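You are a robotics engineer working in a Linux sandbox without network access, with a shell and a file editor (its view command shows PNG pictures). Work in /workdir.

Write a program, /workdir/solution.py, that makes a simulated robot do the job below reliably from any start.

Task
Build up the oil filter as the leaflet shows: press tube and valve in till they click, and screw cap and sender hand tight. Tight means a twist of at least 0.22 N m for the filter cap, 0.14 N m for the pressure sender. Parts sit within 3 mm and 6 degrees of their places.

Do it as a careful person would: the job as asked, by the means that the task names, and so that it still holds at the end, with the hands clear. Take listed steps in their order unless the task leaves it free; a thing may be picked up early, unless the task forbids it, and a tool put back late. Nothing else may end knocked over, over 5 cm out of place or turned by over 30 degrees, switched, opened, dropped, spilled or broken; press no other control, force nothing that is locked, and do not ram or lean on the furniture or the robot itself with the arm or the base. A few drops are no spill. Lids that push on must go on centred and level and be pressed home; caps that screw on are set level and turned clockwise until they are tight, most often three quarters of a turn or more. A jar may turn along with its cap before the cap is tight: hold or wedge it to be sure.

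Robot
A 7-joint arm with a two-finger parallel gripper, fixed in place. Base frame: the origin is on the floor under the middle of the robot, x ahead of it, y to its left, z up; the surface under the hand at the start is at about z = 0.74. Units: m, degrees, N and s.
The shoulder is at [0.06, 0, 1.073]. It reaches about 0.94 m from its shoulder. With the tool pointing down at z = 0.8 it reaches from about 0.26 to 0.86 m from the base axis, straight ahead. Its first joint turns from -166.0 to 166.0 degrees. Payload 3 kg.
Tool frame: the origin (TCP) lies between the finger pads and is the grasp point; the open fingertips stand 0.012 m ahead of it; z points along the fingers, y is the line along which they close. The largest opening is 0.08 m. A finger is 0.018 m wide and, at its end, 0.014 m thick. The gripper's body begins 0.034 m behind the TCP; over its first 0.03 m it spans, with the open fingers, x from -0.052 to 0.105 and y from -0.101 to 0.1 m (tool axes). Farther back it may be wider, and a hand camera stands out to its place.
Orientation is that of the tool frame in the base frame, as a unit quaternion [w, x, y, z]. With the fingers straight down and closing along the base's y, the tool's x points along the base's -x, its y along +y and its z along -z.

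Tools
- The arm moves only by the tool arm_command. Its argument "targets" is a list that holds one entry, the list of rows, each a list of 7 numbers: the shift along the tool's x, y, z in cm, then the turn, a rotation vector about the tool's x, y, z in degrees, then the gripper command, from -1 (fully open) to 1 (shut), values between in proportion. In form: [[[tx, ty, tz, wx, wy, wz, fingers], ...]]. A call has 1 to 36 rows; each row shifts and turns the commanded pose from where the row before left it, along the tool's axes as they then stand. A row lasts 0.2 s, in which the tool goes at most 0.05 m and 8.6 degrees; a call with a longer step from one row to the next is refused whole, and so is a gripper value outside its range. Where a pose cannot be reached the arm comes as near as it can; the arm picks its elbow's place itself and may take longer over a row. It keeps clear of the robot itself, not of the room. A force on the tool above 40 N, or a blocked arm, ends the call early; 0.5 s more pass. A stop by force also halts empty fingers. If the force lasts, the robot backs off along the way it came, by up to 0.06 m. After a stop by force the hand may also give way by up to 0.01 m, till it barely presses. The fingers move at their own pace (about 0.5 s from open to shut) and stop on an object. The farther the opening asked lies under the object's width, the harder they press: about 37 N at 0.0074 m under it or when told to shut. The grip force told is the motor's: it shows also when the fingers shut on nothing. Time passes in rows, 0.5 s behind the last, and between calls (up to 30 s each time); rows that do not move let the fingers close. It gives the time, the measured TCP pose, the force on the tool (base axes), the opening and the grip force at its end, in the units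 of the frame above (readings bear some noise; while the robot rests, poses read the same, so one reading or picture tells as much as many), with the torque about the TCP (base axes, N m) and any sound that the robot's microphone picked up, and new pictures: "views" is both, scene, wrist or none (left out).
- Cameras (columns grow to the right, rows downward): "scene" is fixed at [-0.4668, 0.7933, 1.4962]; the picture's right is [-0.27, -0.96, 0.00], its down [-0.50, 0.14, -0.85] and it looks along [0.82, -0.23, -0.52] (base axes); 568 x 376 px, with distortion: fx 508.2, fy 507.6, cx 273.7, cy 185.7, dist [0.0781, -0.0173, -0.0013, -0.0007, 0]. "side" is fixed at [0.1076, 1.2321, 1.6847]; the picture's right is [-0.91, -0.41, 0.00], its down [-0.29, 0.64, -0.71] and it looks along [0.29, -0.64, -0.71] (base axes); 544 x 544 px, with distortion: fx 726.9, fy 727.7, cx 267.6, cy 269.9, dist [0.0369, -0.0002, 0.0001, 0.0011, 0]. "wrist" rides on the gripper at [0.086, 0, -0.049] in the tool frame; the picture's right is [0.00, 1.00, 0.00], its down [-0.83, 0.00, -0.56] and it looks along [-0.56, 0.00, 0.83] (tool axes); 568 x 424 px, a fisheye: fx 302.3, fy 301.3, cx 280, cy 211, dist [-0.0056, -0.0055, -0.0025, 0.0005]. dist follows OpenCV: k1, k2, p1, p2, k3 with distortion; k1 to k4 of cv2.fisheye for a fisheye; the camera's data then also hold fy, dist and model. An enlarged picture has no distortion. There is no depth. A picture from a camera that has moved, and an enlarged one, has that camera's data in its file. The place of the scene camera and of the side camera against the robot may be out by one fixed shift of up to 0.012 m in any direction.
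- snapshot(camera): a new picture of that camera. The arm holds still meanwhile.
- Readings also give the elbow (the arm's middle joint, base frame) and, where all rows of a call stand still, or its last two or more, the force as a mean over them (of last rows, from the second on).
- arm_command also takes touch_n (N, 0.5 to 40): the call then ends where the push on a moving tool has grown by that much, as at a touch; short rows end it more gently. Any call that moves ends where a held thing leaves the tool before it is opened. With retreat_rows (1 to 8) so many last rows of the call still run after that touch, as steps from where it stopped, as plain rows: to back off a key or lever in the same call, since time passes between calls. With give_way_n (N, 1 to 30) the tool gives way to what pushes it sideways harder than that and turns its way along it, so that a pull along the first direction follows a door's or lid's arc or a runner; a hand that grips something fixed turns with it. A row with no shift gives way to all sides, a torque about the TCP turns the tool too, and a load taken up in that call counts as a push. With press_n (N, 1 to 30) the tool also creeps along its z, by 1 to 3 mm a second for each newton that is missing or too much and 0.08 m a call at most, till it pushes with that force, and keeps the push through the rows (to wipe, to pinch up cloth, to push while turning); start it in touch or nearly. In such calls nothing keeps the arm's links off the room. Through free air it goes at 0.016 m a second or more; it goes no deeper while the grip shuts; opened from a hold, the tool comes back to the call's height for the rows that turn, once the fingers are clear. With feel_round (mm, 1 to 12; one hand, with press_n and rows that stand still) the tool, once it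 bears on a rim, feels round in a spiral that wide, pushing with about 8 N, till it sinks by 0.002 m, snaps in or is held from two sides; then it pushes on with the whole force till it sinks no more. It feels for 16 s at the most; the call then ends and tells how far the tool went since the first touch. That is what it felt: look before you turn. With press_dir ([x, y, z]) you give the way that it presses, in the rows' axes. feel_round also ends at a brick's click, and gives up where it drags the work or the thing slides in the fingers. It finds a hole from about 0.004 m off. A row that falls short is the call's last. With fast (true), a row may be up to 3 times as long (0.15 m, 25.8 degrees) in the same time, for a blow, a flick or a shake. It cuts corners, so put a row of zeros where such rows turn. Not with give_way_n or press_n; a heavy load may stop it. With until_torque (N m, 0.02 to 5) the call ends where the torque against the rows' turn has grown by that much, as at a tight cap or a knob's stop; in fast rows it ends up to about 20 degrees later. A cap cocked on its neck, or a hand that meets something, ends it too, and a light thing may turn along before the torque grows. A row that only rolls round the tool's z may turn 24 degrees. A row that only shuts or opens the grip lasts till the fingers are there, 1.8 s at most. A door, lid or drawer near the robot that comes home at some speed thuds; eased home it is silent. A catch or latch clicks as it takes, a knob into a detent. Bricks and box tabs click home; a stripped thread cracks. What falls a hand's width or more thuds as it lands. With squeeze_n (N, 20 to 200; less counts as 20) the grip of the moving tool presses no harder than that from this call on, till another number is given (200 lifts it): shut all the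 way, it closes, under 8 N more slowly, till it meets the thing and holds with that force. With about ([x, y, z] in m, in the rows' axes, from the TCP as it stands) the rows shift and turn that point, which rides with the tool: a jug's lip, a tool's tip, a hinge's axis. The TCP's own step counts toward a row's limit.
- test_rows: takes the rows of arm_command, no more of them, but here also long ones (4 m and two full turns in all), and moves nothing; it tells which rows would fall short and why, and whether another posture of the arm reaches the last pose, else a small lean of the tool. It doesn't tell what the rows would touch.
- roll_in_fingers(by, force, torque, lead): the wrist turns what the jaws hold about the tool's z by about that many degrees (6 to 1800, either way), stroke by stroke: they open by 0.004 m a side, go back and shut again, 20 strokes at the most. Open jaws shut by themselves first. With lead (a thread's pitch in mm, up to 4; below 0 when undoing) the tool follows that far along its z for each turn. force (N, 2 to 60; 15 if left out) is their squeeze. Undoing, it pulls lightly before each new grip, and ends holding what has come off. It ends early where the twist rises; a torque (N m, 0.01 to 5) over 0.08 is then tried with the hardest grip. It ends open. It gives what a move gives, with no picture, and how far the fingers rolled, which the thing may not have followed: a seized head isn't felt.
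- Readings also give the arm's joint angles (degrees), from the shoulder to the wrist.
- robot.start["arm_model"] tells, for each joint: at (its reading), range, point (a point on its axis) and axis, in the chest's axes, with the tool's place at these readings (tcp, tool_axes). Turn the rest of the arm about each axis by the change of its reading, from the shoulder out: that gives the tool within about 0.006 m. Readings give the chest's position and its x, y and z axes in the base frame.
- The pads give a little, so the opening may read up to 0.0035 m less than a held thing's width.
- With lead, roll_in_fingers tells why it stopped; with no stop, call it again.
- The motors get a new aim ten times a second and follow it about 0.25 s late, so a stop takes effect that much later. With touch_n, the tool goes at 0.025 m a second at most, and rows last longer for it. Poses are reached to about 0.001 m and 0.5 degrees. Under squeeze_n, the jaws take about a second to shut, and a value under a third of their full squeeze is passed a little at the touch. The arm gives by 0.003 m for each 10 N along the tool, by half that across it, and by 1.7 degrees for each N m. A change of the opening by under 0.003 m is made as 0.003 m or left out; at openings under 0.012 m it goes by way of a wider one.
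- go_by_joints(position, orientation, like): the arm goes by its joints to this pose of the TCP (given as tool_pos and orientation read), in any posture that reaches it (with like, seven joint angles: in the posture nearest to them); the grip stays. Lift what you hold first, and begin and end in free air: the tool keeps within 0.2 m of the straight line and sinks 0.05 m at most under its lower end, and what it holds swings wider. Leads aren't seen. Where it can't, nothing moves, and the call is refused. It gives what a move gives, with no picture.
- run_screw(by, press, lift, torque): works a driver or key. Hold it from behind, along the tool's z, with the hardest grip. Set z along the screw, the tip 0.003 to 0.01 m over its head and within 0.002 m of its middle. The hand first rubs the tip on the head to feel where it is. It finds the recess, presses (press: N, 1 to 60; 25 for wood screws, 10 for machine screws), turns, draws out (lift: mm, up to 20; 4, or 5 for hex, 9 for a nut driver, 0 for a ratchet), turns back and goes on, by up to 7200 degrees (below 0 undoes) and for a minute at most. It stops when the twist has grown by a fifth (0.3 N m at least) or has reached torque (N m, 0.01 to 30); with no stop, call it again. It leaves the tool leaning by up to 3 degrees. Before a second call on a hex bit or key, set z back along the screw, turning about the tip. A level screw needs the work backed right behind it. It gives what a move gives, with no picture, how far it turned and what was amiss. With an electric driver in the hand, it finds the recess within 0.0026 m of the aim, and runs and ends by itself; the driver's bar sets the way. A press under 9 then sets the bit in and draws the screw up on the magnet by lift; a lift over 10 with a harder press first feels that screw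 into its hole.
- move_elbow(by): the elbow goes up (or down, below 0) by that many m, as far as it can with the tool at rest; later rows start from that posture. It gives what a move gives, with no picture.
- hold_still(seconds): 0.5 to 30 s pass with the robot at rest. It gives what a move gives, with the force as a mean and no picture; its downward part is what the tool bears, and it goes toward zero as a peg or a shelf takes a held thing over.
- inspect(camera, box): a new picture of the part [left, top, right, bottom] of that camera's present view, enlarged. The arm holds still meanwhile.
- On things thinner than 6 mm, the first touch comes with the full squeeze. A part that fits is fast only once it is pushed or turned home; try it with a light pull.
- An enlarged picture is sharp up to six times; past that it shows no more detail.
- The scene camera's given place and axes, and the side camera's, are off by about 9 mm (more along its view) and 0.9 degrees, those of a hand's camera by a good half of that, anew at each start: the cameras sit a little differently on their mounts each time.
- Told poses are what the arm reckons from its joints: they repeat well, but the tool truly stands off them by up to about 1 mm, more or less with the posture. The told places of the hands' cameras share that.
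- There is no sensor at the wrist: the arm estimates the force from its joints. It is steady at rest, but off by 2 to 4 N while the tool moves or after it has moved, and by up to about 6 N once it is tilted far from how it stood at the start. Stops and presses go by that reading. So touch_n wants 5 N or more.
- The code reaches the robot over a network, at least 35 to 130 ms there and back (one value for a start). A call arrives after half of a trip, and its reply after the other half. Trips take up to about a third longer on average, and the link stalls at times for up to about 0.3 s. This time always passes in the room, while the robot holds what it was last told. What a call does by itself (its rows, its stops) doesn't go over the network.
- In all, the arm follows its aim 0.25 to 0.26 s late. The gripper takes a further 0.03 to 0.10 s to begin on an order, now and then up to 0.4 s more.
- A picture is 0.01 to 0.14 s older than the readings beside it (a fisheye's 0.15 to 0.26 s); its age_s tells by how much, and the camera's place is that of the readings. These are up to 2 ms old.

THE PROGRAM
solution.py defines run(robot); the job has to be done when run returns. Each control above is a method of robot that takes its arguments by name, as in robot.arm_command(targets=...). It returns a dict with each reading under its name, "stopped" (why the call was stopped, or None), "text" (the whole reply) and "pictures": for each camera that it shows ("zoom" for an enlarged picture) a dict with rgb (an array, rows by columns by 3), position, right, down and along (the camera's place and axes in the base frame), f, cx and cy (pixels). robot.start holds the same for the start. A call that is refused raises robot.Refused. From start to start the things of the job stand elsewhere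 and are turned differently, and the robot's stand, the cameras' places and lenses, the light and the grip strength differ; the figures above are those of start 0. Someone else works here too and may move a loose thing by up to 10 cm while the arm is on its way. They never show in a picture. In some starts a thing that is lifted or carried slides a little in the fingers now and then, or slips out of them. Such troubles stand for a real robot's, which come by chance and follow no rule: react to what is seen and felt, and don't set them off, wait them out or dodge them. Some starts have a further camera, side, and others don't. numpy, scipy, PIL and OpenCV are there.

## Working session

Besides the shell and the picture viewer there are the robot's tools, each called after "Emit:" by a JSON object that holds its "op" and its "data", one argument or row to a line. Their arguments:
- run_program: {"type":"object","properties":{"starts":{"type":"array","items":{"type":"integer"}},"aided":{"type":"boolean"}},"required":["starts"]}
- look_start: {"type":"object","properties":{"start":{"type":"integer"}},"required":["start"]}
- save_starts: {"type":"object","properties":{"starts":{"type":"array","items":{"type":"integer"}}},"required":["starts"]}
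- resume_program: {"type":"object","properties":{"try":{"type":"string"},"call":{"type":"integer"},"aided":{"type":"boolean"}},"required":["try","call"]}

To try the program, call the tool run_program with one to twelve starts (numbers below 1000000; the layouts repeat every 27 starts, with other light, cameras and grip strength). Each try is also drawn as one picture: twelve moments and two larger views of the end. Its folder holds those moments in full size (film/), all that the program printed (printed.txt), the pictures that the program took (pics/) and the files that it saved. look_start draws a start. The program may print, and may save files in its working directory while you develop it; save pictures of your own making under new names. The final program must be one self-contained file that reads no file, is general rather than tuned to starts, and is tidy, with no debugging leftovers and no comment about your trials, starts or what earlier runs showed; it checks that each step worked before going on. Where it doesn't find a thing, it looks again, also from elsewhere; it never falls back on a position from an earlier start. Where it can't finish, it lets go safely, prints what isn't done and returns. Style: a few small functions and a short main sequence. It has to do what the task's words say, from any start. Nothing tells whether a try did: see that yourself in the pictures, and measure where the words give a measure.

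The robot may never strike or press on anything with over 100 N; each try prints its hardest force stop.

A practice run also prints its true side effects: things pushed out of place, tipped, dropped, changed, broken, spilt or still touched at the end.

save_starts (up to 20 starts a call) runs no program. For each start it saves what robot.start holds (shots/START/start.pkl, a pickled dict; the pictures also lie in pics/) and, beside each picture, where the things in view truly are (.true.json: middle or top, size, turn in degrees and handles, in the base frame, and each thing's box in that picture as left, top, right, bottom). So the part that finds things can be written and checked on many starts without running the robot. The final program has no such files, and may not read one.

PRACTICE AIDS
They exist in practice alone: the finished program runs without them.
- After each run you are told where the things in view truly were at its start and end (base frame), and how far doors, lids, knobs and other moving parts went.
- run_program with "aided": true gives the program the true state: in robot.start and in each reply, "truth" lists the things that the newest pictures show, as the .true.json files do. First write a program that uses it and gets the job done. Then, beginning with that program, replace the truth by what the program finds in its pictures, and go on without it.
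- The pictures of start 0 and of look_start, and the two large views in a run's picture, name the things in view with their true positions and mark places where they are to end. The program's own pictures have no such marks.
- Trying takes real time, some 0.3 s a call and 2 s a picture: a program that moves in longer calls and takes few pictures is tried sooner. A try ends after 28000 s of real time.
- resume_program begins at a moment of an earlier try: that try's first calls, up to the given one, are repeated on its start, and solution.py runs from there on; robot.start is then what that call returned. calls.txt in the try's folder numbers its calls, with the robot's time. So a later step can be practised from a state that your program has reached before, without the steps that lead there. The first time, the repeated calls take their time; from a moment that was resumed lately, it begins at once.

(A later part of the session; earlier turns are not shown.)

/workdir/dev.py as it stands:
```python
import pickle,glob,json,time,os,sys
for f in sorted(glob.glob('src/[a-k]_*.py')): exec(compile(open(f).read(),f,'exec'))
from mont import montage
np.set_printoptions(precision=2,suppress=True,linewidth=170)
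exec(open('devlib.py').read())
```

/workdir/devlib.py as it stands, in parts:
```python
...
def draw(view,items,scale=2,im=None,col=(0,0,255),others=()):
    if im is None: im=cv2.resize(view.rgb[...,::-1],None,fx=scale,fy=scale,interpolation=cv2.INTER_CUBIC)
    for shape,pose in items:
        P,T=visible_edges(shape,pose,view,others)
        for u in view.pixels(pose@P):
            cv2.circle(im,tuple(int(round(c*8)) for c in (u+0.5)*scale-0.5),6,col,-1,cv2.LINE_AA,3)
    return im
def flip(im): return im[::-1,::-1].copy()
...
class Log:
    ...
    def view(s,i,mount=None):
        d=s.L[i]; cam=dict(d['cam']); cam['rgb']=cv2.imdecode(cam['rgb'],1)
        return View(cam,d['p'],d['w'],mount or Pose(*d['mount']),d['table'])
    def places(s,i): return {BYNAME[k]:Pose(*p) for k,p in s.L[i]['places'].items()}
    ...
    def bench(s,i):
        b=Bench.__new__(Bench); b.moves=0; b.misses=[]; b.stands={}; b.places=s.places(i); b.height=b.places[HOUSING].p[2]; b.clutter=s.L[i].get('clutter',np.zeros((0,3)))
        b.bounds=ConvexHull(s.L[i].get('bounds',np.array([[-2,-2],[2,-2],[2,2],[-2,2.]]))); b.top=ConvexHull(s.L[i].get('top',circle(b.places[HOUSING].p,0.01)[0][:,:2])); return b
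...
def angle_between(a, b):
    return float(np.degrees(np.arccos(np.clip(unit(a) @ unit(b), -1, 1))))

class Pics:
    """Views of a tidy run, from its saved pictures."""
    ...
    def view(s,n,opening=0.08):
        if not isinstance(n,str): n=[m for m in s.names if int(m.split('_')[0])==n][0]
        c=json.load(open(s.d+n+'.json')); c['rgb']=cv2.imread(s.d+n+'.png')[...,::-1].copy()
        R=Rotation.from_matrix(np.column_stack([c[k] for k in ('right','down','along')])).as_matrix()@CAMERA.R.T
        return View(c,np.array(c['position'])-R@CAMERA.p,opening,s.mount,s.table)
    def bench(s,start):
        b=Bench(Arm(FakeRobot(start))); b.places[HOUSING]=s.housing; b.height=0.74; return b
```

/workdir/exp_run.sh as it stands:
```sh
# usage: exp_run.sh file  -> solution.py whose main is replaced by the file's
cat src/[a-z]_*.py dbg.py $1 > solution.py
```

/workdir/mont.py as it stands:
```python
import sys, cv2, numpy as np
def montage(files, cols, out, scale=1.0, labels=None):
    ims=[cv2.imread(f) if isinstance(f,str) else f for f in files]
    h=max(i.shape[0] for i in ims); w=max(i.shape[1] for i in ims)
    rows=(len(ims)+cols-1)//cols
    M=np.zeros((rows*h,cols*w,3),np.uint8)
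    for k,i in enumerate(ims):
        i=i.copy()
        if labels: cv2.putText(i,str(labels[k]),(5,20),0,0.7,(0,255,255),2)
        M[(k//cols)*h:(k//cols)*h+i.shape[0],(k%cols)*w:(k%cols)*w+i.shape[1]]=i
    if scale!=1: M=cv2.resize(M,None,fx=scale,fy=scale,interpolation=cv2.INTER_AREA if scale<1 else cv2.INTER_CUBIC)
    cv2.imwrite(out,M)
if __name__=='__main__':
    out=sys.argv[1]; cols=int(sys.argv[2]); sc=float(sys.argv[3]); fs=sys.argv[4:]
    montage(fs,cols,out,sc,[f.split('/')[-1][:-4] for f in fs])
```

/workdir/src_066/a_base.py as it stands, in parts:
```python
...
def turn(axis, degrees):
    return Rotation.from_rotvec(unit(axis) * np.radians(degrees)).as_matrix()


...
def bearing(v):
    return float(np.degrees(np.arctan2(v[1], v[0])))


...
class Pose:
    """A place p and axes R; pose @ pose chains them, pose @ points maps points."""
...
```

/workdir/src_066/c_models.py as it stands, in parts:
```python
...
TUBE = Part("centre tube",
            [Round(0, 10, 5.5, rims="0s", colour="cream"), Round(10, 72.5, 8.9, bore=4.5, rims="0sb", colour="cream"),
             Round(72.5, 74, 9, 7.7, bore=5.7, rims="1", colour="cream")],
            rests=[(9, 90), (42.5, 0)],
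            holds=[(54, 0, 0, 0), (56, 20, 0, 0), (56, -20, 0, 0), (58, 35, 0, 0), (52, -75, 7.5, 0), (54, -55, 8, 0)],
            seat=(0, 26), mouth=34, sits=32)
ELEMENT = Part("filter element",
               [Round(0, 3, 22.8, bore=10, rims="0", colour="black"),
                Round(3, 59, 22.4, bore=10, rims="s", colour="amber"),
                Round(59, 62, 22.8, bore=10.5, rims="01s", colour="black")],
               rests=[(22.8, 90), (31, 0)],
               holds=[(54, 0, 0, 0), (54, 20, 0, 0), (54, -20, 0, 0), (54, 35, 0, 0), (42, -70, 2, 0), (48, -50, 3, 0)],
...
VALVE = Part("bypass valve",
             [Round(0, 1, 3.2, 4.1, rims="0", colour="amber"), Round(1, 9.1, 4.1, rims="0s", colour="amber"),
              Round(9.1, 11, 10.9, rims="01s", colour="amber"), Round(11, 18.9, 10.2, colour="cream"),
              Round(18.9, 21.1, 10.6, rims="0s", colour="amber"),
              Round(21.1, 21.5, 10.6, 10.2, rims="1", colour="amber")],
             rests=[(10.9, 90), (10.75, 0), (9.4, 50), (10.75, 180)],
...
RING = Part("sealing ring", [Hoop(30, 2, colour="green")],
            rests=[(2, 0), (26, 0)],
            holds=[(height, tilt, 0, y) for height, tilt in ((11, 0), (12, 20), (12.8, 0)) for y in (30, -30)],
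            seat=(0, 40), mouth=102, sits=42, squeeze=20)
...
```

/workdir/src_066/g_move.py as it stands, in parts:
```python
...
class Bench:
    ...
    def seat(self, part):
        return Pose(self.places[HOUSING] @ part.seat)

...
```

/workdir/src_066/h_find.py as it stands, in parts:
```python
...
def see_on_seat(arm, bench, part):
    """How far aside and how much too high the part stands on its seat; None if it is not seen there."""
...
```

Emit:
{"op": "run_program", "data": {
  "starts": [582,583,584,585,586,587,588,589,590,591,592,593]
}}

```text
start 582: the program ran to its end; ended at 1090 s after 483 calls; force stops 0; side effects: none; picture: runs/067_start582/film.png
truly, at the start (base frame, m): filter element middle [0.32, 0.6, 0.771], turned 168.0 degrees; sealing ring middle [0.638, 0.364, 0.766], turned -23.0 degrees; centre tube middle [0.654, 0.464, 0.783], turned -23.0 degrees; bypass valve middle [0.731, 0.52, 0.751], turned 138.0 degrees; filter cap middle [0.599, 0.603, 0.773], turned 86.0 degrees; pressure sender middle [0.468, 0.381, 0.751], turned -119.0 degrees
truly, at the end (base frame, m): filter element middle [0.442, 0.562, 0.807], turned 146.0 degrees; sealing ring middle [0.442, 0.562, 0.782], turned 35.0 degrees; centre tube middle [0.442, 0.562, 0.803], turned -5.0 degrees; bypass valve middle [0.442, 0.562, 0.842], turned -16.0 degrees; filter cap middle [0.442, 0.562, 0.831], turned -11.0 degrees; pressure sender middle [0.498, 0.506, 0.79], turned -148.0 degrees; parts board middle [0.653, 0.401, 0.752], turned -23.0 degrees; leaflet middle [0.685, 0.777, 0.873], turned -45.0 degrees; slim relay middle [0.159, 0.787, 0.763], turned -45.0 degrees; cube relay middle [0.198, 0.827, 0.763], turned -45.0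 degrees; fuse puller middle [0.238, 0.866, 0.765], turned -45.0 degrees
sealing ring: it slipped out of the fingers
the filter is built up

start 583: the program ran to its end; ended at 942 s after 438 calls; force stops 0; side effects: none; picture: runs/067_start583/film.png
truly, at the start (base frame, m): filter element middle [0.238, 0.489, 0.771], turned -149.0 degrees; sealing ring middle [0.626, 0.255, 0.766], turned -60.0 degrees; centre tube middle [0.7, 0.325, 0.783], turned -60.0 degrees; bypass valve middle [0.563, 0.503, 0.751], turned -105.0 degrees; filter cap middle [0.391, 0.287, 0.773], turned -38.0 degrees; pressure sender middle [0.805, 0.249, 0.751], turned 107.0 degrees; slim relay middle [0.23, 0.646, 0.763], turned -45.0 degrees; cube relay middle [0.269, 0.685, 0.763], turned -45.0 degrees; fuse puller middle [0.309, 0.725, 0.765], turned -45.0 degrees; cube relay middle [0.193, 0.682, 0.763], turned -45.0 degrees; relay carrier middle [0.251, 0.704, 0.748], turned -45.0 degrees; slim relay middle [0.233, 0.722, 0.763], turned -45.0 degrees; parts board middle [0.661, 0.275, 0.752], turned -60.0 degrees; cube relay middle [0.272, 0.762, 0.763], turned -45.0 degrees
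truly, at the end (base frame, m): sealing ring middle [0.512, 0.421, 0.782], turned 60.0 degrees; centre tube middle [0.513, 0.421, 0.803], turned -44.0 degrees; bypass valve middle [0.513, 0.421, 0.842], turned -87.0 degrees; filter cap middle [0.513, 0.421, 0.831], turned -38.0 degrees; pressure sender middle [0.569, 0.364, 0.79], turned 149.0 degrees; parts board middle [0.661, 0.275, 0.752], turned -60.0 degrees; leaflet middle [0.777, 0.599, 0.873], turned -47.0 degrees; slim relay middle [0.23, 0.646, 0.763], turned -45.0 degrees; cube relay middle [0.269, 0.685, 0.763], turned -45.0 degrees; fuse puller middle [0.309, 0.725, 0.765], turned -45.0 degrees
pressure sender: it slipped out of the fingers
the filter is built up

start 584: the program ran to its end; ended at 837 s after 378 calls; force stops 0; side effects: none; picture: runs/067_start584/film.png
truly, at the start (base frame, m): filter element middle [0.48, 0.699, 0.771], turned -109.0 degrees; sealing ring middle [0.668, 0.315, 0.766], turned -50.0 degrees; centre tube middle [0.727, 0.398, 0.783], turned -50.0 degrees; bypass valve middle [0.649, 0.524, 0.751], turned -116.0 degrees; filter cap middle [0.516, 0.573, 0.773], turned 56.0 degrees; pressure sender middle [0.76, 0.178, 0.751], turned -156.0 degrees
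truly, at the end (base frame, m): filter element middle [0.547, 0.456, 0.807], turned -125.0 degrees; sealing ring middle [0.548, 0.456, 0.782], turned 96.0 degrees; centre tube middle [0.548, 0.456, 0.803], turned -39.0 degrees; bypass valve middle [0.548, 0.456, 0.842], turned 98.0 degrees; filter cap middle [0.548, 0.456, 0.831], turned -35.0 degrees; pressure sender middle [0.604, 0.4, 0.79], turned 164.0 degrees; parts board middle [0.698, 0.341, 0.752], turned -50.0 degrees; leaflet middle [0.805, 0.617, 0.873], turned -46.0 degrees; slim relay middle [0.265, 0.681, 0.763], turned -45.0 degrees; cube relay middle [0.304, 0.721, 0.763], turned -45.0 degrees; fuse puller middle [0.344, 0.76, 0.765], turned -45.0 degrees
the filter is built up

start 585: the program ran to its end; ended at 1171 s after 557 calls; force stops 0; side effects: none; picture: runs/067_start585/film.png
truly, at the start (base frame, m): filter element middle [0.599, 0.609, 0.771], turned -91.0 degrees; sealing ring middle [0.568, 0.338, 0.766], turned -40.0 degrees; centre tube middle [0.614, 0.429, 0.783], turned -40.0 degrees; bypass valve middle [0.462, 0.677, 0.751], turned 56.0 degrees; filter cap middle [0.331, 0.421, 0.773], turned -65.0 degrees; pressure sender middle [0.516, 0.438, 0.751], turned 169.0 degrees; parts board middle [0.594, 0.369, 0.752], turned -40.0 degrees
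truly, at the end (base frame, m): filter element middle [0.442, 0.563, 0.807], turned -85.0 degrees; sealing ring middle [0.441, 0.562, 0.782], turned -23.0 degrees; centre tube middle [0.442, 0.562, 0.803], turned -25.0 degrees; bypass valve middle [0.442, 0.562, 0.842], turned 62.0 degrees; filter cap middle [0.442, 0.562, 0.831], turned -23.0 degrees; pressure sender middle [0.498, 0.506, 0.79], turned -172.0 degrees; parts board middle [0.594, 0.369, 0.752], turned -40.0 degrees; leaflet middle [0.644, 0.787, 0.873], turned -44.0 degrees; slim relay middle [0.159, 0.787, 0.763], turned -45.0 degrees; cube relay middle [0.198, 0.827, 0.763], turned -45.0 degrees; fuse puller middle [0.238, 0.866, 0.765], turned -45.0 degrees
centre tube: the arm was stopped on its way: the held thing left the tool; the commanded pose is now the measured one
pressure sender: the arm was stopped on its way: the held thing left the tool; the commanded pose is now the measured one
the filter is built up

start 586: the program ran to its end; ended at 934 s after 387 calls; force stops 0; side effects: none; picture: runs/067_start586/film.png
truly, at the start (base frame, m): filter element middle [0.401, 0.754, 0.771], turned 20.0 degrees; sealing ring middle [0.552, 0.439, 0.766], turned -76.0 degrees; centre tube middle [0.642, 0.487, 0.783], turned -76.0 degrees; bypass valve middle [0.508, 0.597, 0.751], turned -47.0 degrees; filter cap middle [0.35, 0.513, 0.773], turned -76.0 degrees; pressure sender middle [0.478, 0.666, 0.751], turned -71.0 degrees
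truly, at the end (base frame, m): filter element middle [0.406, 0.597, 0.807], turned 11.0 degrees; sealing ring middle [0.407, 0.592, 0.824], turned -76.0 degrees; centre tube middle [0.407, 0.598, 0.803], turned -57.0 degrees; bypass valve middle [0.407, 0.598, 0.842], turned -3.0 degrees; filter cap middle [0.35, 0.513, 0.773], turned -76.0 degrees; pressure sender middle [0.406, 0.358, 0.751], turned -48.0 degrees; parts board middle [0.591, 0.449, 0.752], turned -76.0 degrees; slim relay middle [0.124, 0.822, 0.763], turned -45.0 degrees; leaflet middle [0.634, 0.811, 0.873], turned -48.0 degrees; cube relay middle [0.163, 0.862, 0.763], turned -45.0 degrees; fuse puller middle [0.203, 0.902, 0.765], turned -45.0 degrees; relay carrier middle [0.145, 0.88, 0.748], turned -45.0 degrees; cube relay middle [0.087, 0.859, 0.763], turned -45.0 degrees; slim relay middle [0.127, 0.899, 0.763], turned -45.0 degrees; cube relay middle [0.166, 0.938, 0.763], turned -45.0 degrees
sealing ring: the arm was stopped on its way: the held thing left the tool; the commanded pose is now the measured one
not done: sealing ring, filter cap, pressure sender

start 587: the program ran to its end; ended at 1332 s after 638 calls; force stops 0; side effects: none; picture: runs/067_start587/film.png
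truly, at the start (base frame, m): filter element middle [0.707, 0.194, 0.771], turned -72.0 degrees; sealing ring middle [0.537, -0.176, 0.766], turned -119.0 degrees; centre tube middle [0.635, -0.203, 0.783], turned -119.0 degrees; bypass valve middle [0.679, 0.085, 0.751], turned -107.0 degrees; filter cap middle [0.581, 0.158, 0.773], turned -35.0 degrees; pressure sender middle [0.454, -0.028, 0.751], turned 52.0 degrees
truly, at the end (base frame, m): filter element middle [0.61, 0.035, 0.807], turned -84.0 degrees; sealing ring middle [0.61, 0.035, 0.782], turned 147.0 degrees; centre tube middle [0.61, 0.035, 0.803], turned -99.0 degrees; bypass valve middle [0.61, 0.035, 0.842], turned -93.0 degrees; filter cap middle [0.61, 0.035, 0.831], turned -1.0 degrees; pressure sender middle [0.61, -0.045, 0.79], turned -110.0 degrees; parts board middle [0.572, -0.196, 0.752], turned -119.0 degrees; leaflet middle [0.915, -0.016, 0.873], turned -92.0 degrees; slim relay middle [0.569, 0.394, 0.763], turned -90.0 degrees; cube relay middle [0.625, 0.394, 0.763], turned -90.0 degrees; fuse puller middle [0.681, 0.394, 0.765], turned -90.0 degrees
centre tube: it slipped out of the fingers
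pressure sender: it is no longer where it was
pressure sender: it slipped out of the fingers
pressure sender: it slipped out of the fingers
pressure sender: it slipped out of the fingers
pressure sender: it slipped out of the fingers
the filter is built up

start 588: the program ran to its end; ended at 923 s after 433 calls; force stops 0; side effects: none; picture: runs/067_start588/film.png
truly, at the start (base frame, m): filter element middle [0.599, 0.6, 0.771], turned 67.0 degrees; sealing ring middle [0.639, 0.401, 0.766], turned -38.0 degrees; centre tube middle [0.681, 0.494, 0.783], turned -38.0 degrees; bypass valve middle [0.69, 0.313, 0.751], turned 76.0 degrees; filter cap middle [0.363, 0.717, 0.773], turned 158.0 degrees; pressure sender middle [0.386, 0.452, 0.751], turned -51.0 degrees
truly, at the end (base frame, m): filter element middle [0.477, 0.527, 0.807], turned 50.0 degrees; sealing ring middle [0.478, 0.527, 0.782], turned 83.0 degrees; centre tube middle [0.477, 0.527, 0.803], turned -28.0 degrees; filter cap middle [0.477, 0.527, 0.831], turned -26.0 degrees; pressure sender middle [0.534, 0.47, 0.79], turned -178.0 degrees; parts board middle [0.664, 0.433, 0.752], turned -38.0 degrees; leaflet middle [0.656, 0.79, 0.873], turned -43.0 degrees; slim relay middle [0.194, 0.752, 0.763], turned -45.0 degrees; cube relay middle [0.234, 0.791, 0.763], turned -45.0 degrees; fuse puller middle [0.274, 0.831, 0.765], turned -45.0 degrees
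the filter is built up

start 589: the program ran to its end; ended at 922 s after 421 calls; force stops 0; side effects: none; picture: runs/067_start589/film.png
truly, at the start (base frame, m): filter element middle [0.418, 0.725, 0.771], turned -139.0 degrees; sealing ring middle [0.576, 0.301, 0.766], turned -26.0 degrees; centre tube middle [0.597, 0.401, 0.783], turned -26.0 degrees; bypass valve middle [0.481, 0.528, 0.757], turned -175.0 degrees; filter cap middle [0.227, 0.396, 0.773], turned -85.0 degrees; pressure sender middle [0.64, 0.481, 0.751], turned 43.0 degrees
truly, at the end (base frame, m): filter element middle [0.407, 0.527, 0.807], turned -146.0 degrees; sealing ring middle [0.406, 0.527, 0.782], turned 36.0 degrees; centre tube middle [0.406, 0.527, 0.803], turned -4.0 degrees; bypass valve middle [0.406, 0.527, 0.842], turned -170.0 degrees; filter cap middle [0.406, 0.527, 0.831], turned -3.0 degrees; pressure sender middle [0.463, 0.47, 0.79], turned -103.0 degrees; parts board middle [0.593, 0.337, 0.752], turned -26.0 degrees; leaflet middle [0.66, 0.725, 0.873], turned -45.0 degrees; slim relay middle [0.123, 0.752, 0.763], turned -45.0 degrees; cube relay middle [0.163, 0.791, 0.763], turned -45.0 degrees; fuse puller middle [0.203, 0.831, 0.765], turned -45.0 degrees
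the filter is built up

start 590: the program ran to its end; ended at 796 s after 376 calls; force stops 0; side effects: none; picture: runs/067_start590/film.png
truly, at the start (base frame, m): filter element middle [0.739, -0.104, 0.771], turned -125.0 degrees; sealing ring middle [0.507, -0.257, 0.766], turned -107.0 degrees; centre tube middle [0.609, -0.263, 0.783], turned -107.0 degrees; bypass valve middle [0.756, 0.071, 0.751], turned 111.0 degrees; filter cap middle [0.468, -0.029, 0.773], turned 58.0 degrees; pressure sender middle [0.515, 0.058, 0.751], turned -14.0 degrees; parts board middle [0.545, -0.268, 0.752], turned -107.0 degrees
truly, at the end (base frame, m): filter element middle [0.61, -0.015, 0.807], turned -119.0 degrees; sealing ring middle [0.611, -0.015, 0.782], turned -22.0 degrees; centre tube middle [0.61, -0.015, 0.803], turned -84.0 degrees; bypass valve middle [0.61, -0.015, 0.842], turned 104.0 degrees; filter cap middle [0.61, -0.015, 0.831], turned -7.0 degrees; pressure sender middle [0.61, -0.095, 0.79], turned 101.0 degrees; parts board middle [0.545, -0.268, 0.752], turned -107.0 degrees; leaflet middle [0.912, -0.065, 0.873], turned -90.0 degrees; slim relay middle [0.569, 0.344, 0.763], turned -90.0 degrees; cube relay middle [0.625, 0.344, 0.763], turned -90.0 degrees; fuse puller middle [0.681, 0.344, 0.765], turned -90.0 degrees
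the filter is built up

start 591: the program ran to its end; ended at 961 s after 453 calls; force stops 0; side effects: none; picture: runs/067_start591/film.png
truly, at the start (base frame, m): filter element middle [0.289, 0.466, 0.771], turned 89.0 degrees; sealing ring middle [0.596, 0.275, 0.766], turned -25.0 degrees; centre tube middle [0.616, 0.374, 0.783], turned -25.0 degrees; bypass valve middle [0.332, 0.535, 0.751], turned 123.0 degrees; filter cap middle [0.489, 0.621, 0.773], turned -13.0 degrees; pressure sender middle [0.733, 0.393, 0.751], turned -40.0 degrees; parts board middle [0.613, 0.311, 0.752], turned -25.0 degrees
truly, at the end (base frame, m): filter element middle [0.442, 0.492, 0.807], turned 79.0 degrees; sealing ring middle [0.442, 0.492, 0.782], turned 17.0 degrees; centre tube middle [0.442, 0.491, 0.803], turned -8.0 degrees; bypass valve middle [0.442, 0.491, 0.842], turned 146.0 degrees; filter cap middle [0.442, 0.491, 0.831], turned -16.0 degrees; pressure sender middle [0.499, 0.435, 0.79], turned -108.0 degrees; parts board middle [0.613, 0.311, 0.752], turned -25.0 degrees; leaflet middle [0.635, 0.734, 0.873], turned -47.0 degrees; slim relay middle [0.159, 0.716, 0.763], turned -45.0 degrees; cube relay middle [0.199, 0.756, 0.763], turned -45.0 degrees; fuse puller middle [0.238, 0.795, 0.765], turned -45.0 degrees
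filter element: it slipped out of the fingers
the filter is built up

start 592: the program ran to its end; ended at 1358 s after 562 calls; force stops 0; side effects: none; picture: runs/067_start592/film.png
truly, at the start (base frame, m): filter element middle [0.3, 0.541, 0.771], turned -177.0 degrees; sealing ring middle [0.495, 0.38, 0.766], turned -30.0 degrees; centre tube middle [0.523, 0.478, 0.783], turned -30.0 degrees; bypass valve middle [0.553, 0.664, 0.751], turned -39.0 degrees; filter cap middle [0.461, 0.693, 0.773], turned -114.0 degrees; pressure sender middle [0.467, 0.587, 0.757], turned 178.0 degrees; parts board middle [0.515, 0.415, 0.752], turned -30.0 degrees
truly, at the end (base frame, m): filter element middle [0.407, 0.597, 0.807], turned 173.0 degrees; sealing ring middle [0.406, 0.597, 0.782], turned -39.0 degrees; centre tube middle [0.407, 0.598, 0.803], turned -18.0 degrees; bypass valve middle [0.407, 0.598, 0.842], turned 179.0 degrees; filter cap middle [0.407, 0.598, 0.831], turned -16.0 degrees; pressure sender middle [0.463, 0.541, 0.79], turned -52.0 degrees; parts board middle [0.515, 0.415, 0.752], turned -30.0 degrees; leaflet middle [0.657, 0.79, 0.873], turned -45.0 degrees; slim relay middle [0.124, 0.822, 0.763], turned -45.0 degrees; cube relay middle [0.163, 0.862, 0.763], turned -45.0 degrees
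filter element: it is no longer where it was
the filter is built up

start 593: the program ran to its end; ended at 1075 s after 505 calls; force stops 0; side effects: none; picture: runs/067_start593/film.png
truly, at the start (base frame, m): filter element middle [0.577, 0.492, 0.771], turned 96.0 degrees; sealing ring middle [0.546, 0.285, 0.766], turned -33.0 degrees; centre tube middle [0.579, 0.382, 0.783], turned -33.0 degrees; bypass valve middle [0.535, 0.552, 0.751], turned 124.0 degrees; filter cap middle [0.373, 0.611, 0.773], turned 12.0 degrees; pressure sender middle [0.69, 0.393, 0.751], turned 174.0 degrees
truly, at the end (base frame, m): filter element middle [0.442, 0.492, 0.807], turned 103.0 degrees; sealing ring middle [0.442, 0.491, 0.782], turned 86.0 degrees; centre tube middle [0.442, 0.491, 0.803], turned -18.0 degrees; bypass valve middle [0.442, 0.491, 0.842], turned 105.0 degrees; filter cap middle [0.442, 0.491, 0.831], turned -36.0 degrees; pressure sender middle [0.499, 0.435, 0.79], turned 61.0 degrees; parts board middle [0.567, 0.319, 0.752], turned -33.0 degrees; leaflet middle [0.606, 0.685, 0.873], turned -46.0 degrees; slim relay middle [0.159, 0.716, 0.763], turned -45.0 degrees; cube relay middle [0.199, 0.756, 0.763], turned -45.0 degrees; fuse puller middle [0.238, 0.795, 0.765], turned -45.0 degrees
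centre tube: it slipped out of the fingers
the filter is built up
```

```bash
cd /workdir; awk '$2>380 {printf "%s:%s:%s ", $1,$2,substr($4,1,4)}' runs/067_start586/calls.txt; echo; ls runs/067_start586/pics | grep png | tr '\n' ' '; sed -n 80,120p devlib.py; cat resume.py; cat fakelog.py; cat /tmp/body0.py
```

```text
137:382.9:arm_ 138:384.5:arm_ 139:386.1:arm_ 140:387.2:arm_ 141:388.8:arm_ 142:391.1:go_b 143:391.1:insp 144:392.5:arm_ 145:392.6:insp 146:395.1:arm_ 147:395.2:insp 148:396.5:arm_ 149:398.0:arm_ 150:405.0:arm_ 151:406.8:arm_ 152:408.6:arm_ 153:410.4:arm_ 154:412.2:arm_ 155:413.7:arm_ 156:414.9:arm_ 157:415.9:arm_ 158:417.3:arm_ 159:419.9:arm_ 160:421.2:arm_ 161:423.2:go_b 162:423.2:insp 163:426.2:go_b 164:426.3:insp 165:428.9:arm_ 166:430.8:go_b 167:431.0:snap 168:432.8:go_b 169:432.9:snap 170:435.1:go_b 171:435.2:snap 172:436.8:go_b 173:436.9:snap 174:465.4:go_b 175:467.0:go_b 176:467.1:insp 177:470.2:go_b 178:470.2:insp 179:474.6:arm_ 180:476.4:go_b 181:476.5:insp 182:478.1:arm_ 183:481.0:arm_ 184:482.6:arm_ 185:484.6:arm_ 186:485.7:arm_ 187:487.3:arm_ 188:489.5:go_b 189:489.5:insp 190:490.8:arm_ 191:490.9:insp 192:492.6:arm_ 193:492.7:insp 194:493.9:arm_ 195:499.7:arm_ 196:501.1:arm_ 197:502.9:arm_ 198:504.3:arm_ 199:506.2:go_b 200:506.3:insp 201:509.2:go_b 202:509.3:insp 203:512.0:arm_ 204:513.9:go_b 205:513.9:snap 206:516.4:go_b 207:516.5:snap 208:518.7:go_b 209:518.8:snap 210:521.2:go_b 211:521.3:snap 212:542.4:go_b 213:542.5:insp 214:545.1:go_b 215:545.1:insp 216:551.8:arm_ 217:553.4:go_b 218:553.4:insp 219:555.2:arm_ 220:558.1:arm_ 221:559.7:arm_ 222:561.2:arm_ 223:562.4:arm_ 224:564.0:arm_ 225:565.9:arm_ 226:566.6:arm_ 227:568.5:go_b 228:570.5:go_b 229:571.5:arm_ 230:572.5:arm_ 231:572.6:insp 232:574.6:arm_ 233:574.7:insp 234:576.5:arm_ 235:576.5:insp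 236:577.8:arm_ 237:579.3:arm_ 238:584.2:arm_ 239:586.0:arm_ 240:587.8:arm_ 241:589.1:arm_ 242:590.5:arm_ 243:592.3:arm_ 244:593.7:arm_ 245:595.7:go_b 246:597.5:go_b 247:597.6:insp 248:600.8:go_b 249:600.8:insp 250:603.3:arm_ 251:605.1:go_b 252:605.2:snap 253:607.7:go_b 254:607.8:snap 255:609.9:go_b 256:610.0:snap 257:612.4:go_b 258:612.4:snap 259:632.2:go_b 260:632.2:insp 261:634.9:go_b 262:635.2:insp 263:643.7:arm_ 264:646.9:go_b 265:647.0:insp 266:648.8:arm_ 267:651.7:arm_ 268:653.2:arm_ 269:654.8:arm_ 270:656.0:arm_ 271:657.6:arm_ 272:659.3:go_b 273:660.7:arm_ 274:662.5:arm_ 275:664.1:arm_ 276:665.5:go_b 277:665.6:insp 278:668.5:go_b 279:668.6:insp 280:678.2:arm_ 281:680.9:go_b 282:683.8:arm_ 283:686.6:arm_ 284:688.8:arm_ 285:689.6:arm_ 286:691.4:arm_ 287:692.9:arm_ 288:695.1:go_b 289:695.2:insp 290:698.2:go_b 291:698.3:insp 292:707.5:arm_ 293:710.1:go_b 294:713.1:arm_ 295:715.9:arm_ 296:718.1:arm_ 297:719.1:arm_ 298:721.0:arm_ 299:722.6:arm_ 300:724.9:go_b 301:725.0:insp 302:728.0:go_b 303:728.0:insp 304:737.3:arm_ 305:740.0:go_b 306:743.0:arm_ 307:745.8:arm_ 308:748.0:arm_ 309:748.8:arm_ 310:750.5:arm_ 311:752.1:arm_ 312:754.2:go_b 313:754.3:insp 314:757.3:go_b 315:757.4:insp 316:766.1:arm_ 317:768.7:go_b 318:771.7:arm_ 319:774.5:arm_ 320:776.7:arm_ 321:777.5:arm_ 322:779.2:arm_ 323:780.8:arm_ 324:783.1:go_b 325:783.2:insp 326:786.1:go_b 327:786.2:insp 328:795.1:arm_ 329:797.9:go_b 330:800.9:arm_ 331:803.7:arm_ 332:805.9:arm_ 333:806.7:arm_ 334:808.5:arm_ 335:810.1:arm_ 336:812.9:go_b 337:813.0:insp 338:816.0:go_b 339:816.1:insp 340:824.8:arm_ 341:827.6:go_b 342:830.5:arm_ 343:833.4:arm_ 344:835.5:arm_ 345:836.3:arm_ 346:838.1:arm_ 347:839.7:arm_ 348:841.8:go_b 349:841.9:insp 350:844.9:go_b 351:845.0:insp 352:854.0:arm_ 353:856.8:go_b 354:859.8:arm_ 355:862.5:arm_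 356:864.7:arm_ 357:865.5:arm_ 358:867.3:arm_ 359:868.9:arm_ 360:871.0:go_b 361:871.1:insp 362:874.0:go_b 363:874.1:insp 364:883.9:arm_ 365:886.8:go_b 366:889.7:arm_ 367:892.5:arm_ 368:894.7:arm_ 369:895.5:arm_ 370:897.3:arm_ 371:898.9:arm_ 372:901.0:go_b 373:901.0:insp 374:904.0:go_b 375:904.1:insp 376:913.6:arm_ 377:916.3:go_b 378:919.3:arm_ 379:922.0:arm_ 380:924.2:arm_ 381:925.0:arm_ 382:926.8:arm_ 383:928.4:arm_ 384:930.5:go_b 385:930.6:insp 386:933.6:go_b 387:933.7:insp 
000_scene.png 000_side.png 000_wrist.png 001_wrist.png 005_wrist.png 007_zoom.png 010_zoom.png 013_zoom.png 015_zoom.png 018_zoom.png 031_wrist.png 033_wrist.png 036_wrist.png 038_wrist.png 041_zoom.png 043_zoom.png 046_zoom.png 048_zoom.png 051_zoom.png 053_zoom.png 059_zoom.png 077_wrist.png 079_wrist.png 081_wrist.png 084_wrist.png 088_zoom.png 090_zoom.png 092_zoom.png 095_zoom.png 107_wrist.png 109_wrist.png 111_wrist.png 114_wrist.png 117_zoom.png 119_zoom.png 121_zoom.png 123_zoom.png 128_zoom.png 147_wrist.png 149_wrist.png 151_wrist.png 153_wrist.png 157_zoom.png 159_zoom.png 162_zoom.png 171_zoom.png 173_zoom.png 175_zoom.png 191_zoom.png 193_zoom.png 197_wrist.png 199_wrist.png 201_wrist.png 203_wrist.png 207_zoom.png 209_zoom.png 212_zoom.png 220_zoom.png 223_zoom.png 225_zoom.png 232_zoom.png 234_zoom.png 237_wrist.png 239_wrist.png 242_wrist.png 244_wrist.png 246_zoom.png 248_zoom.png 252_zoom.png 265_zoom.png 267_zoom.png 269_zoom.png 282_zoom.png 284_zoom.png 287_wrist.png 289_wrist.png 291_wrist.png 293_wrist.png 296_zoom.png 298_zoom.png 301_zoom.png 314_zoom.png 316_zoom.png 326_zoom.png 328_zoom.png 339_zoom.png 341_zoom.png 352_zoom.png 354_zoom.png 364_zoom.png 367_zoom.png 377_zoom.png 379_zoom.png 390_zoom.png 392_zoom.png 402_zoom.png 405_zoom.png 415_zoom.png 417_zoom.png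 428_zoom.png 430_zoom.png         seen=tones(cv2.imread(s.d+'000_wrist.png')[...,::-1]).reshape(-1,3); w=seen[:,1]+seen[:,2]
        s.table=np.median(seen[w>np.percentile(w,97)-0.25],axis=0)
        guess,sight=housing,[]
        shifts = lattice([-0.03, -0.03, 0], [0.031, 0.031, MM], 3 * MM).reshape(-1, 3)
        for n in [n for n in s.names if 'zoom' in n][:5]:
            v=s.view(n); nearer = guess.shifted(shifts[likeness(HOUSING, guess, shifts, [v], 300).argmax()])
            pose,score=align(HOUSING,nearer,ANY_WAY,[v],4*MM,rounds=8)
            if score>0.7: sight.append((v.tool,v.camera.inv@pose)); guess,s.mount=hand_eye(sight,guess,0.1)
        s.housing,s.mount=hand_eye(sight,Pose([*guess.p[:2],0.74],guess.R),0.1*MM)
    def view(s,n,opening=0.08):
        if not isinstance(n,str): n=[m for m in s.names if int(m.split('_')[0])==n][0]
        c=json.load(open(s.d+n+'.json')); c['rgb']=cv2.imread(s.d+n+'.png')[...,::-1].copy()
        R=Rotation.from_matrix(np.column_stack([c[k] for k in ('right','down','along')])).as_matrix()@CAMERA.R.T
        return View(c,np.array(c['position'])-R@CAMERA.p,opening,s.mount,s.table)
    def bench(s,start):
        b=Bench(Arm(FakeRobot(start))); b.places[HOUSING]=s.housing; b.height=0.74; return b
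# usage: resume.py run picindex firstpart opening [body]  -> solution.py that goes on from the logged bench
exec(open('dev.py').read())
import base64,subprocess
run,i,k,opening=sys.argv[1],int(sys.argv[2]),int(sys.argv[3]),float(sys.argv[4])
L=Log(run); d=L.L[i]; places=dict(d['places']); mount=d['mount']
clutter,bounds=d.get('clutter',np.zeros((0,3))),d.get('bounds',np.array([[-2,-2],[2,-2],[2,2],[-2,2.]]))
if run.startswith('037'):
    src=open('z5.py').read(); exec(src[src.index('def recal'):src.index('if __name__')])
    H,M=recal(L)[:2]; dz=H.p-places['housing'][0]
    places={n:(p+dz,R) for n,(p,R) in places.items()}; places['housing']=(H.p,H.R); mount=(M.p,M.R)
    b=L.bench(i); arm=Arm(FakeRobot(int(run.split('start')[1]))); b0=Bench(arm); b.bounds=b0.bounds
    V=[L.view(j) for j in range(i) if L.L[j]['tag']=='overview'][-3:]
    for v in V: b.widen(v)
    clutter,bounds=map_clutter(b,V),b.bounds.points[b.bounds.vertices]
st=pickle.load(open(f'shots/{int(run.split("start")[1])%27}/start.pkl','rb'))
lens=[x['cam'] for x in L.L if x['cam'].get('model')=='fisheye'][0]; lens=dict(lens); lens['rgb']=np.zeros((424,568,3),np.uint8)+100
full=cv2.imdecode([x['cam'] for x in L.L if x['cam'].get('model')=='fisheye'][0]['rgb'],1); shape=full.shape; lens.pop('rgb')
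blob=base64.b64encode(pickle.dumps(dict(places=places,mount=mount,clutter=clutter.astype('f4'),bounds=bounds,top=d.get('top',bounds),table=d['table'],lens=lens,shape=shape,model=st['arm_model'],chest=st['chest position']))).decode()
body=open(sys.argv[5]).read() if len(sys.argv)>5 else '''
    for part in PARTS[%d:]:
        if not install(arm, bench, part): print('failed', part.name); break
'''%k
open('/tmp/exp.py','w').write(f'''
import base64
S=pickle.loads(base64.b64decode("{blob}"))
def main(robot):
    robot.start['arm_model']=robot.start.get('arm_model') or S['model']; robot.start.setdefault('chest position',S['chest'])
    robot.start['pictures']=dict(wrist=dict(S['lens'],rgb=np.uint8(np.random.rand(*S['shape'])*255)))
    arm=Arm(robot); arm.table=S['table']; arm.mount=Pose(*S['mount']); arm.opening={opening}
    bench=Bench(arm); names={{NAME(k):k for k in [HOUSING,BOARD]+PARTS}}
    bench.places={{names[n]:Pose(*p) for n,p in S['places'].items()}}; bench.height=bench.places[HOUSING].p[2]
    bench.clutter=S['clutter'].astype(float); bench.bounds=ConvexHull(S['bounds']); bench.top=ConvexHull(S['top'])
{body}
''')
subprocess.run('sh exp_run.sh /tmp/exp.py',shell=True)
# usage: fakelog.py run x y yaw nparts  -> runs/RUN/log.pkl with one entry, from the saved pictures of a tidy run
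exec(open('dev.py').read())
run=sys.argv[1]; x,y,yaw=map(float,sys.argv[2:5]); n=int(sys.argv[5]); s=int(run.split('start')[1])
P=Pics(run,Pose([x,y,0.74],turn(Z,yaw))); b=P.bench(s)
for p in PARTS[:n]: b.places[p]=b.seat(p)
W=[m for m in P.names if 'wrist' in m]; views=[P.view(m) for m in W]
for v in views: b.widen(v)
survey(b,PARTS[n:],views[-4:],False)
cam=dict(views[-1].lens); cam['rgb']=cv2.imencode('.jpg',cam['rgb'])[1]
nm={HOUSING:'housing',BOARD:'board'}
e=dict(cam=cam,places={nm.get(k) or k.name:(p.p,p.R) for k,p in b.places.items()},mount=(P.mount.p,P.mount.R),table=P.table,clutter=b.clutter,bounds=b.bounds.points[b.bounds.vertices],top=b.top.points[b.top.vertices])
pickle.dump(dict(views=[e]),open(f'runs/{run}/log.pkl','wb')); print(P.housing.p*1e3)
    bench.places[HOUSING]=bench.places[HOUSING].shifted(np.array(OFFSET)*MM)
    def rock():
        way = Pose(-0.029 * X) @ fingertips(12, -9)
        spot = Pose(bench.places[HOUSING].p + 0.056 * Z, frame(Z, bench.places[RING].z))
        touch_down(arm, bench, RING, spot, [way, way @ Pose(R=turn(Z, 180))], 20)
        arm.press(6); arm.shift(HOVER * Z, 0.012)
        return see_on_seat(arm, bench, RING)
    stand=see_on_seat(arm, bench, RING)
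    for k in range(NROCK):
        if max(stand) > 0.003: stand=rock()
    for k in range(4):
        if max(stand) < 0.003: break
        wipe_off(arm, bench, edge=25, stroke=4.5, height=59)
        see_on_seat(arm, bench, RING)
        press_astride(arm, bench)
        stand = see_on_seat(arm, bench, RING)
```

View /workdir/runs/067_start586/film.png

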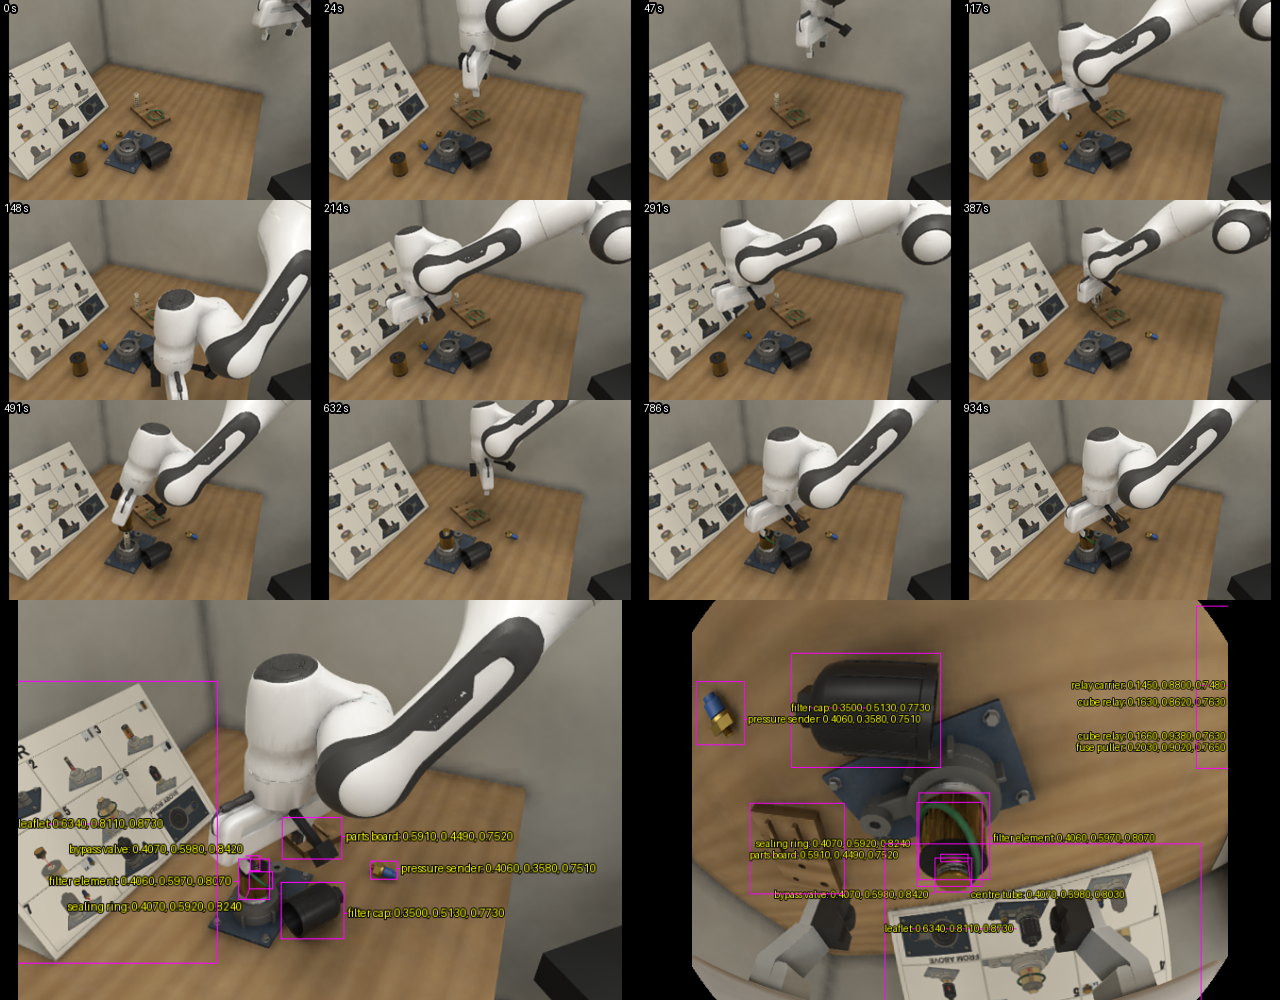

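```bash
cd /workdir && cat > x25.py <<'E'
exec(open('dev.py').read())
P=Pics('067_start586',Pose([0.406,0.598,0.74],turn(Z,-45))); print(P.housing.p,bearing(P.housing.R[:,0]))
b=P.bench(586)
for p in (TUBE,ELEMENT,VALVE): b.places[p]=b.seat(p)
class A:
    def grip(s,o): pass
pairs=[(314,316),(326,328),(339,341),(352,354),(364,367),(377,379),(390,392),(402,405),(415,417),(428,430)]
ims=[]
for a in pairs:
    V=[P.view(i) for i in a]; close_views=lambda *x: V
    st=see_on_seat(A(),b,RING); r=b.places[RING]; print(a,st and np.round(np.array(st)*1e3,1), round(bearing(r.z)), round(angle_between(r.z,Z)), np.round((r@RING.middle-P.housing.p)*1e3,1))
    ims+=[cv2.resize(flip(draw(v,[(RING,r)],1,others=[(k,p) for k,p in b.places.items() if k is not RING])),(400,400)) for v in V]
cv2.imwrite('v/a.png',np.vstack([np.hstack(ims[0:4]),np.hstack(ims[4:8]),np.hstack(ims[16:20])]))
E
python x25.py; grep -n "def fingertips" -A22 src/*.py; grep -n "def touch_with_fingertips" -A16 src/*.py; grep -n "def see_on_seat" -A40 src/*.py
```

```text
[0.41 0.6  0.74] -45.14151337427157
seat sealing ring 0.856 0.789 [-0.25 -5.54 42.13] 49.864  -89.475
(314, 316) [ 7.1 65.9] -89 50 [-0.3 -5.5 84.1]
seat sealing ring 0.917 0.782 [ 0.08 -5.7  42.02] 50.27  -90.447
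(326, 328) [ 7.2 65.9] -90 50 [ 0.1 -5.7 84. ]
seat sealing ring 0.921 0.776 [ 0.6  -5.88 42.34] 49.084  -86.95
(339, 341) [ 7.4 65.8] -87 49 [ 0.6 -5.9 84.3]
seat sealing ring 0.919 0.805 [ 0.61 -5.02 41.23] 49.184  -88.347
(352, 354) [ 6.6 64.8] -88 49 [ 0.6 -5.  83.2]
seat sealing ring 0.927 0.797 [ 0.04 -5.03 41.46] 48.454  -85.392
(364, 367) [ 6.5 64.7] -85 48 [ 0.  -5.  83.5]
seat sealing ring 0.881 0.785 [ 0.06 -5.72 42.01] 49.457  -86.519
(377, 379) [ 7.2 65.6] -87 49 [ 0.1 -5.7 84. ]
seat sealing ring 0.937 0.801 [-0.04 -5.46 41.23] 48.494  -84.082
(390, 392) [ 7.  64.5] -84 48 [-0.  -5.5 83.2]
seat sealing ring 0.923 0.808 [ 0.1  -5.37 41.18] 48.922  -84.479
(402, 405) [ 6.9 64.6] -84 49 [ 0.1 -5.4 83.2]
seat sealing ring 0.876 0.784 [ 0.31 -5.52 41.87] 49.387  -85.707
(415, 417) [ 7.  65.5] -86 49 [ 0.3 -5.5 83.9]
seat sealing ring 0.911 0.801 [ 0.44 -5.93 41.05] 48.736  -84.212
(428, 430) [ 7.5 64.4] -84 49 [ 0.4 -5.9 83.1]
src/g_move.py:158:def fingertips(tilt=0, x=0):
src/g_move.py-159-    """The pose of a hand whose fingers' ends are at the origin, x mm off their middle."""
src/g_move.py-160-    return Pose(R=hand_axes(0, tilt)) @ Pose(np.array([-x, 0, -12.2]) * MM)
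src/g_move.py-161-
src/g_move.py-162-
src/g_move.py-163-def touch_with_fingertips(arm, bench, tool, opening=0):
src/g_move.py-164-    """Brings the fingers down till they bear on something, with the tool in about this pose."""
src/g_move.py-165-    arm.grip(opening, 20)
src/g_move.py-166-    travel(arm, bench, tool.shifted(HOVER * Z))
src/g_move.py-167-    arm.line(tool.shifted(0.01 * Z), 0.01, touch_n=8)
src/g_move.py-168-    if not arm.stopped:
src/g_move.py-169-        arm.line(tool.shifted(-0.01 * Z), 2 * MM, touch_n=7)
src/g_move.py:163:def touch_with_fingertips(arm, bench, tool, opening=0):
src/g_move.py-164-    """Brings the fingers down till they bear on something, with the tool in about this pose."""
src/g_move.py-165-    arm.grip(opening, 20)
src/g_move.py-166-    travel(arm, bench, tool.shifted(HOVER * Z))
src/g_move.py-167-    arm.line(tool.shifted(0.01 * Z), 0.01, touch_n=8)
src/g_move.py-168-    if not arm.stopped:
src/g_move.py-169-        arm.line(tool.shifted(-0.01 * Z), 2 * MM, touch_n=7)
src/h_find.py:231:def see_on_seat(arm, bench, part):
src/h_find.py-232-    """How far aside and how much too high the part stands on its seat; None if it is not seen there."""
src/h_find.py-233-    seat = bench.seat(part)
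src/h_find.py-234-    arm.grip(OPEN)
src/h_find.py-235-    views = close_views(arm, bench, part, seat, 48)
src/h_find.py-236-    upright = seat.shifted((part.sits - part.seat[2]) / 2 * Z)
src/h_find.py-237-    searches = [(upright, reach) for reach in ((2, 2, 7, 0, 0, 0), (5, 5, 12, 14, 14, 0), (14, 14, 12, 8, 8, 0))]
src/h_find.py-238-    if part is RING:
src/h_find.py-239-        askew = [seat @ Pose(0.035 * Z, turn(heading(way), 33)) for way in range(0, 360, 45)]
src/h_find.py-240-        searches += [(guess, (4, 4, 20, 14, 14, 0)) for guess in askew]
src/h_find.py-241-    fits = [fit(part, guess, Pose(guess @ part.middle), reach, views, bench.others(part)) for guess, reach in searches]
src/h_find.py-242-    rated = [(pose, edges, likeness(part, pose, np.zeros((1, 3)), views, 300)[0]) for pose, edges in fits]
src/h_find.py-243-    pose, edges, colours = max(rated, key=lambda entry: entry[1] + entry[2] / 2)
src/h_find.py-244-    debug("seat", part.name, edges, colours, (pose @ part.middle - seat @ part.middle) * 1000, angle_between(pose.z, Z), err(part, pose), bearing(pose.z))
src/h_find.py-245-    if edges < 0.58 or colours < 0.28:
src/h_find.py-246-        bench.places.pop(part, None)
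src/h_find.py-247-        return None
src/h_find.py-248-    bench.places[part], off = pose, seat.inv @ pose
src/h_find.py-249-    return Stand(np.linalg.norm((off @ [0 * Z, 2 * part.middle])[:, :2], axis=1).max(),
src/h_find.py-250-                 (off @ part.outline)[:, 2].max() - 2 * part.middle[2])
```

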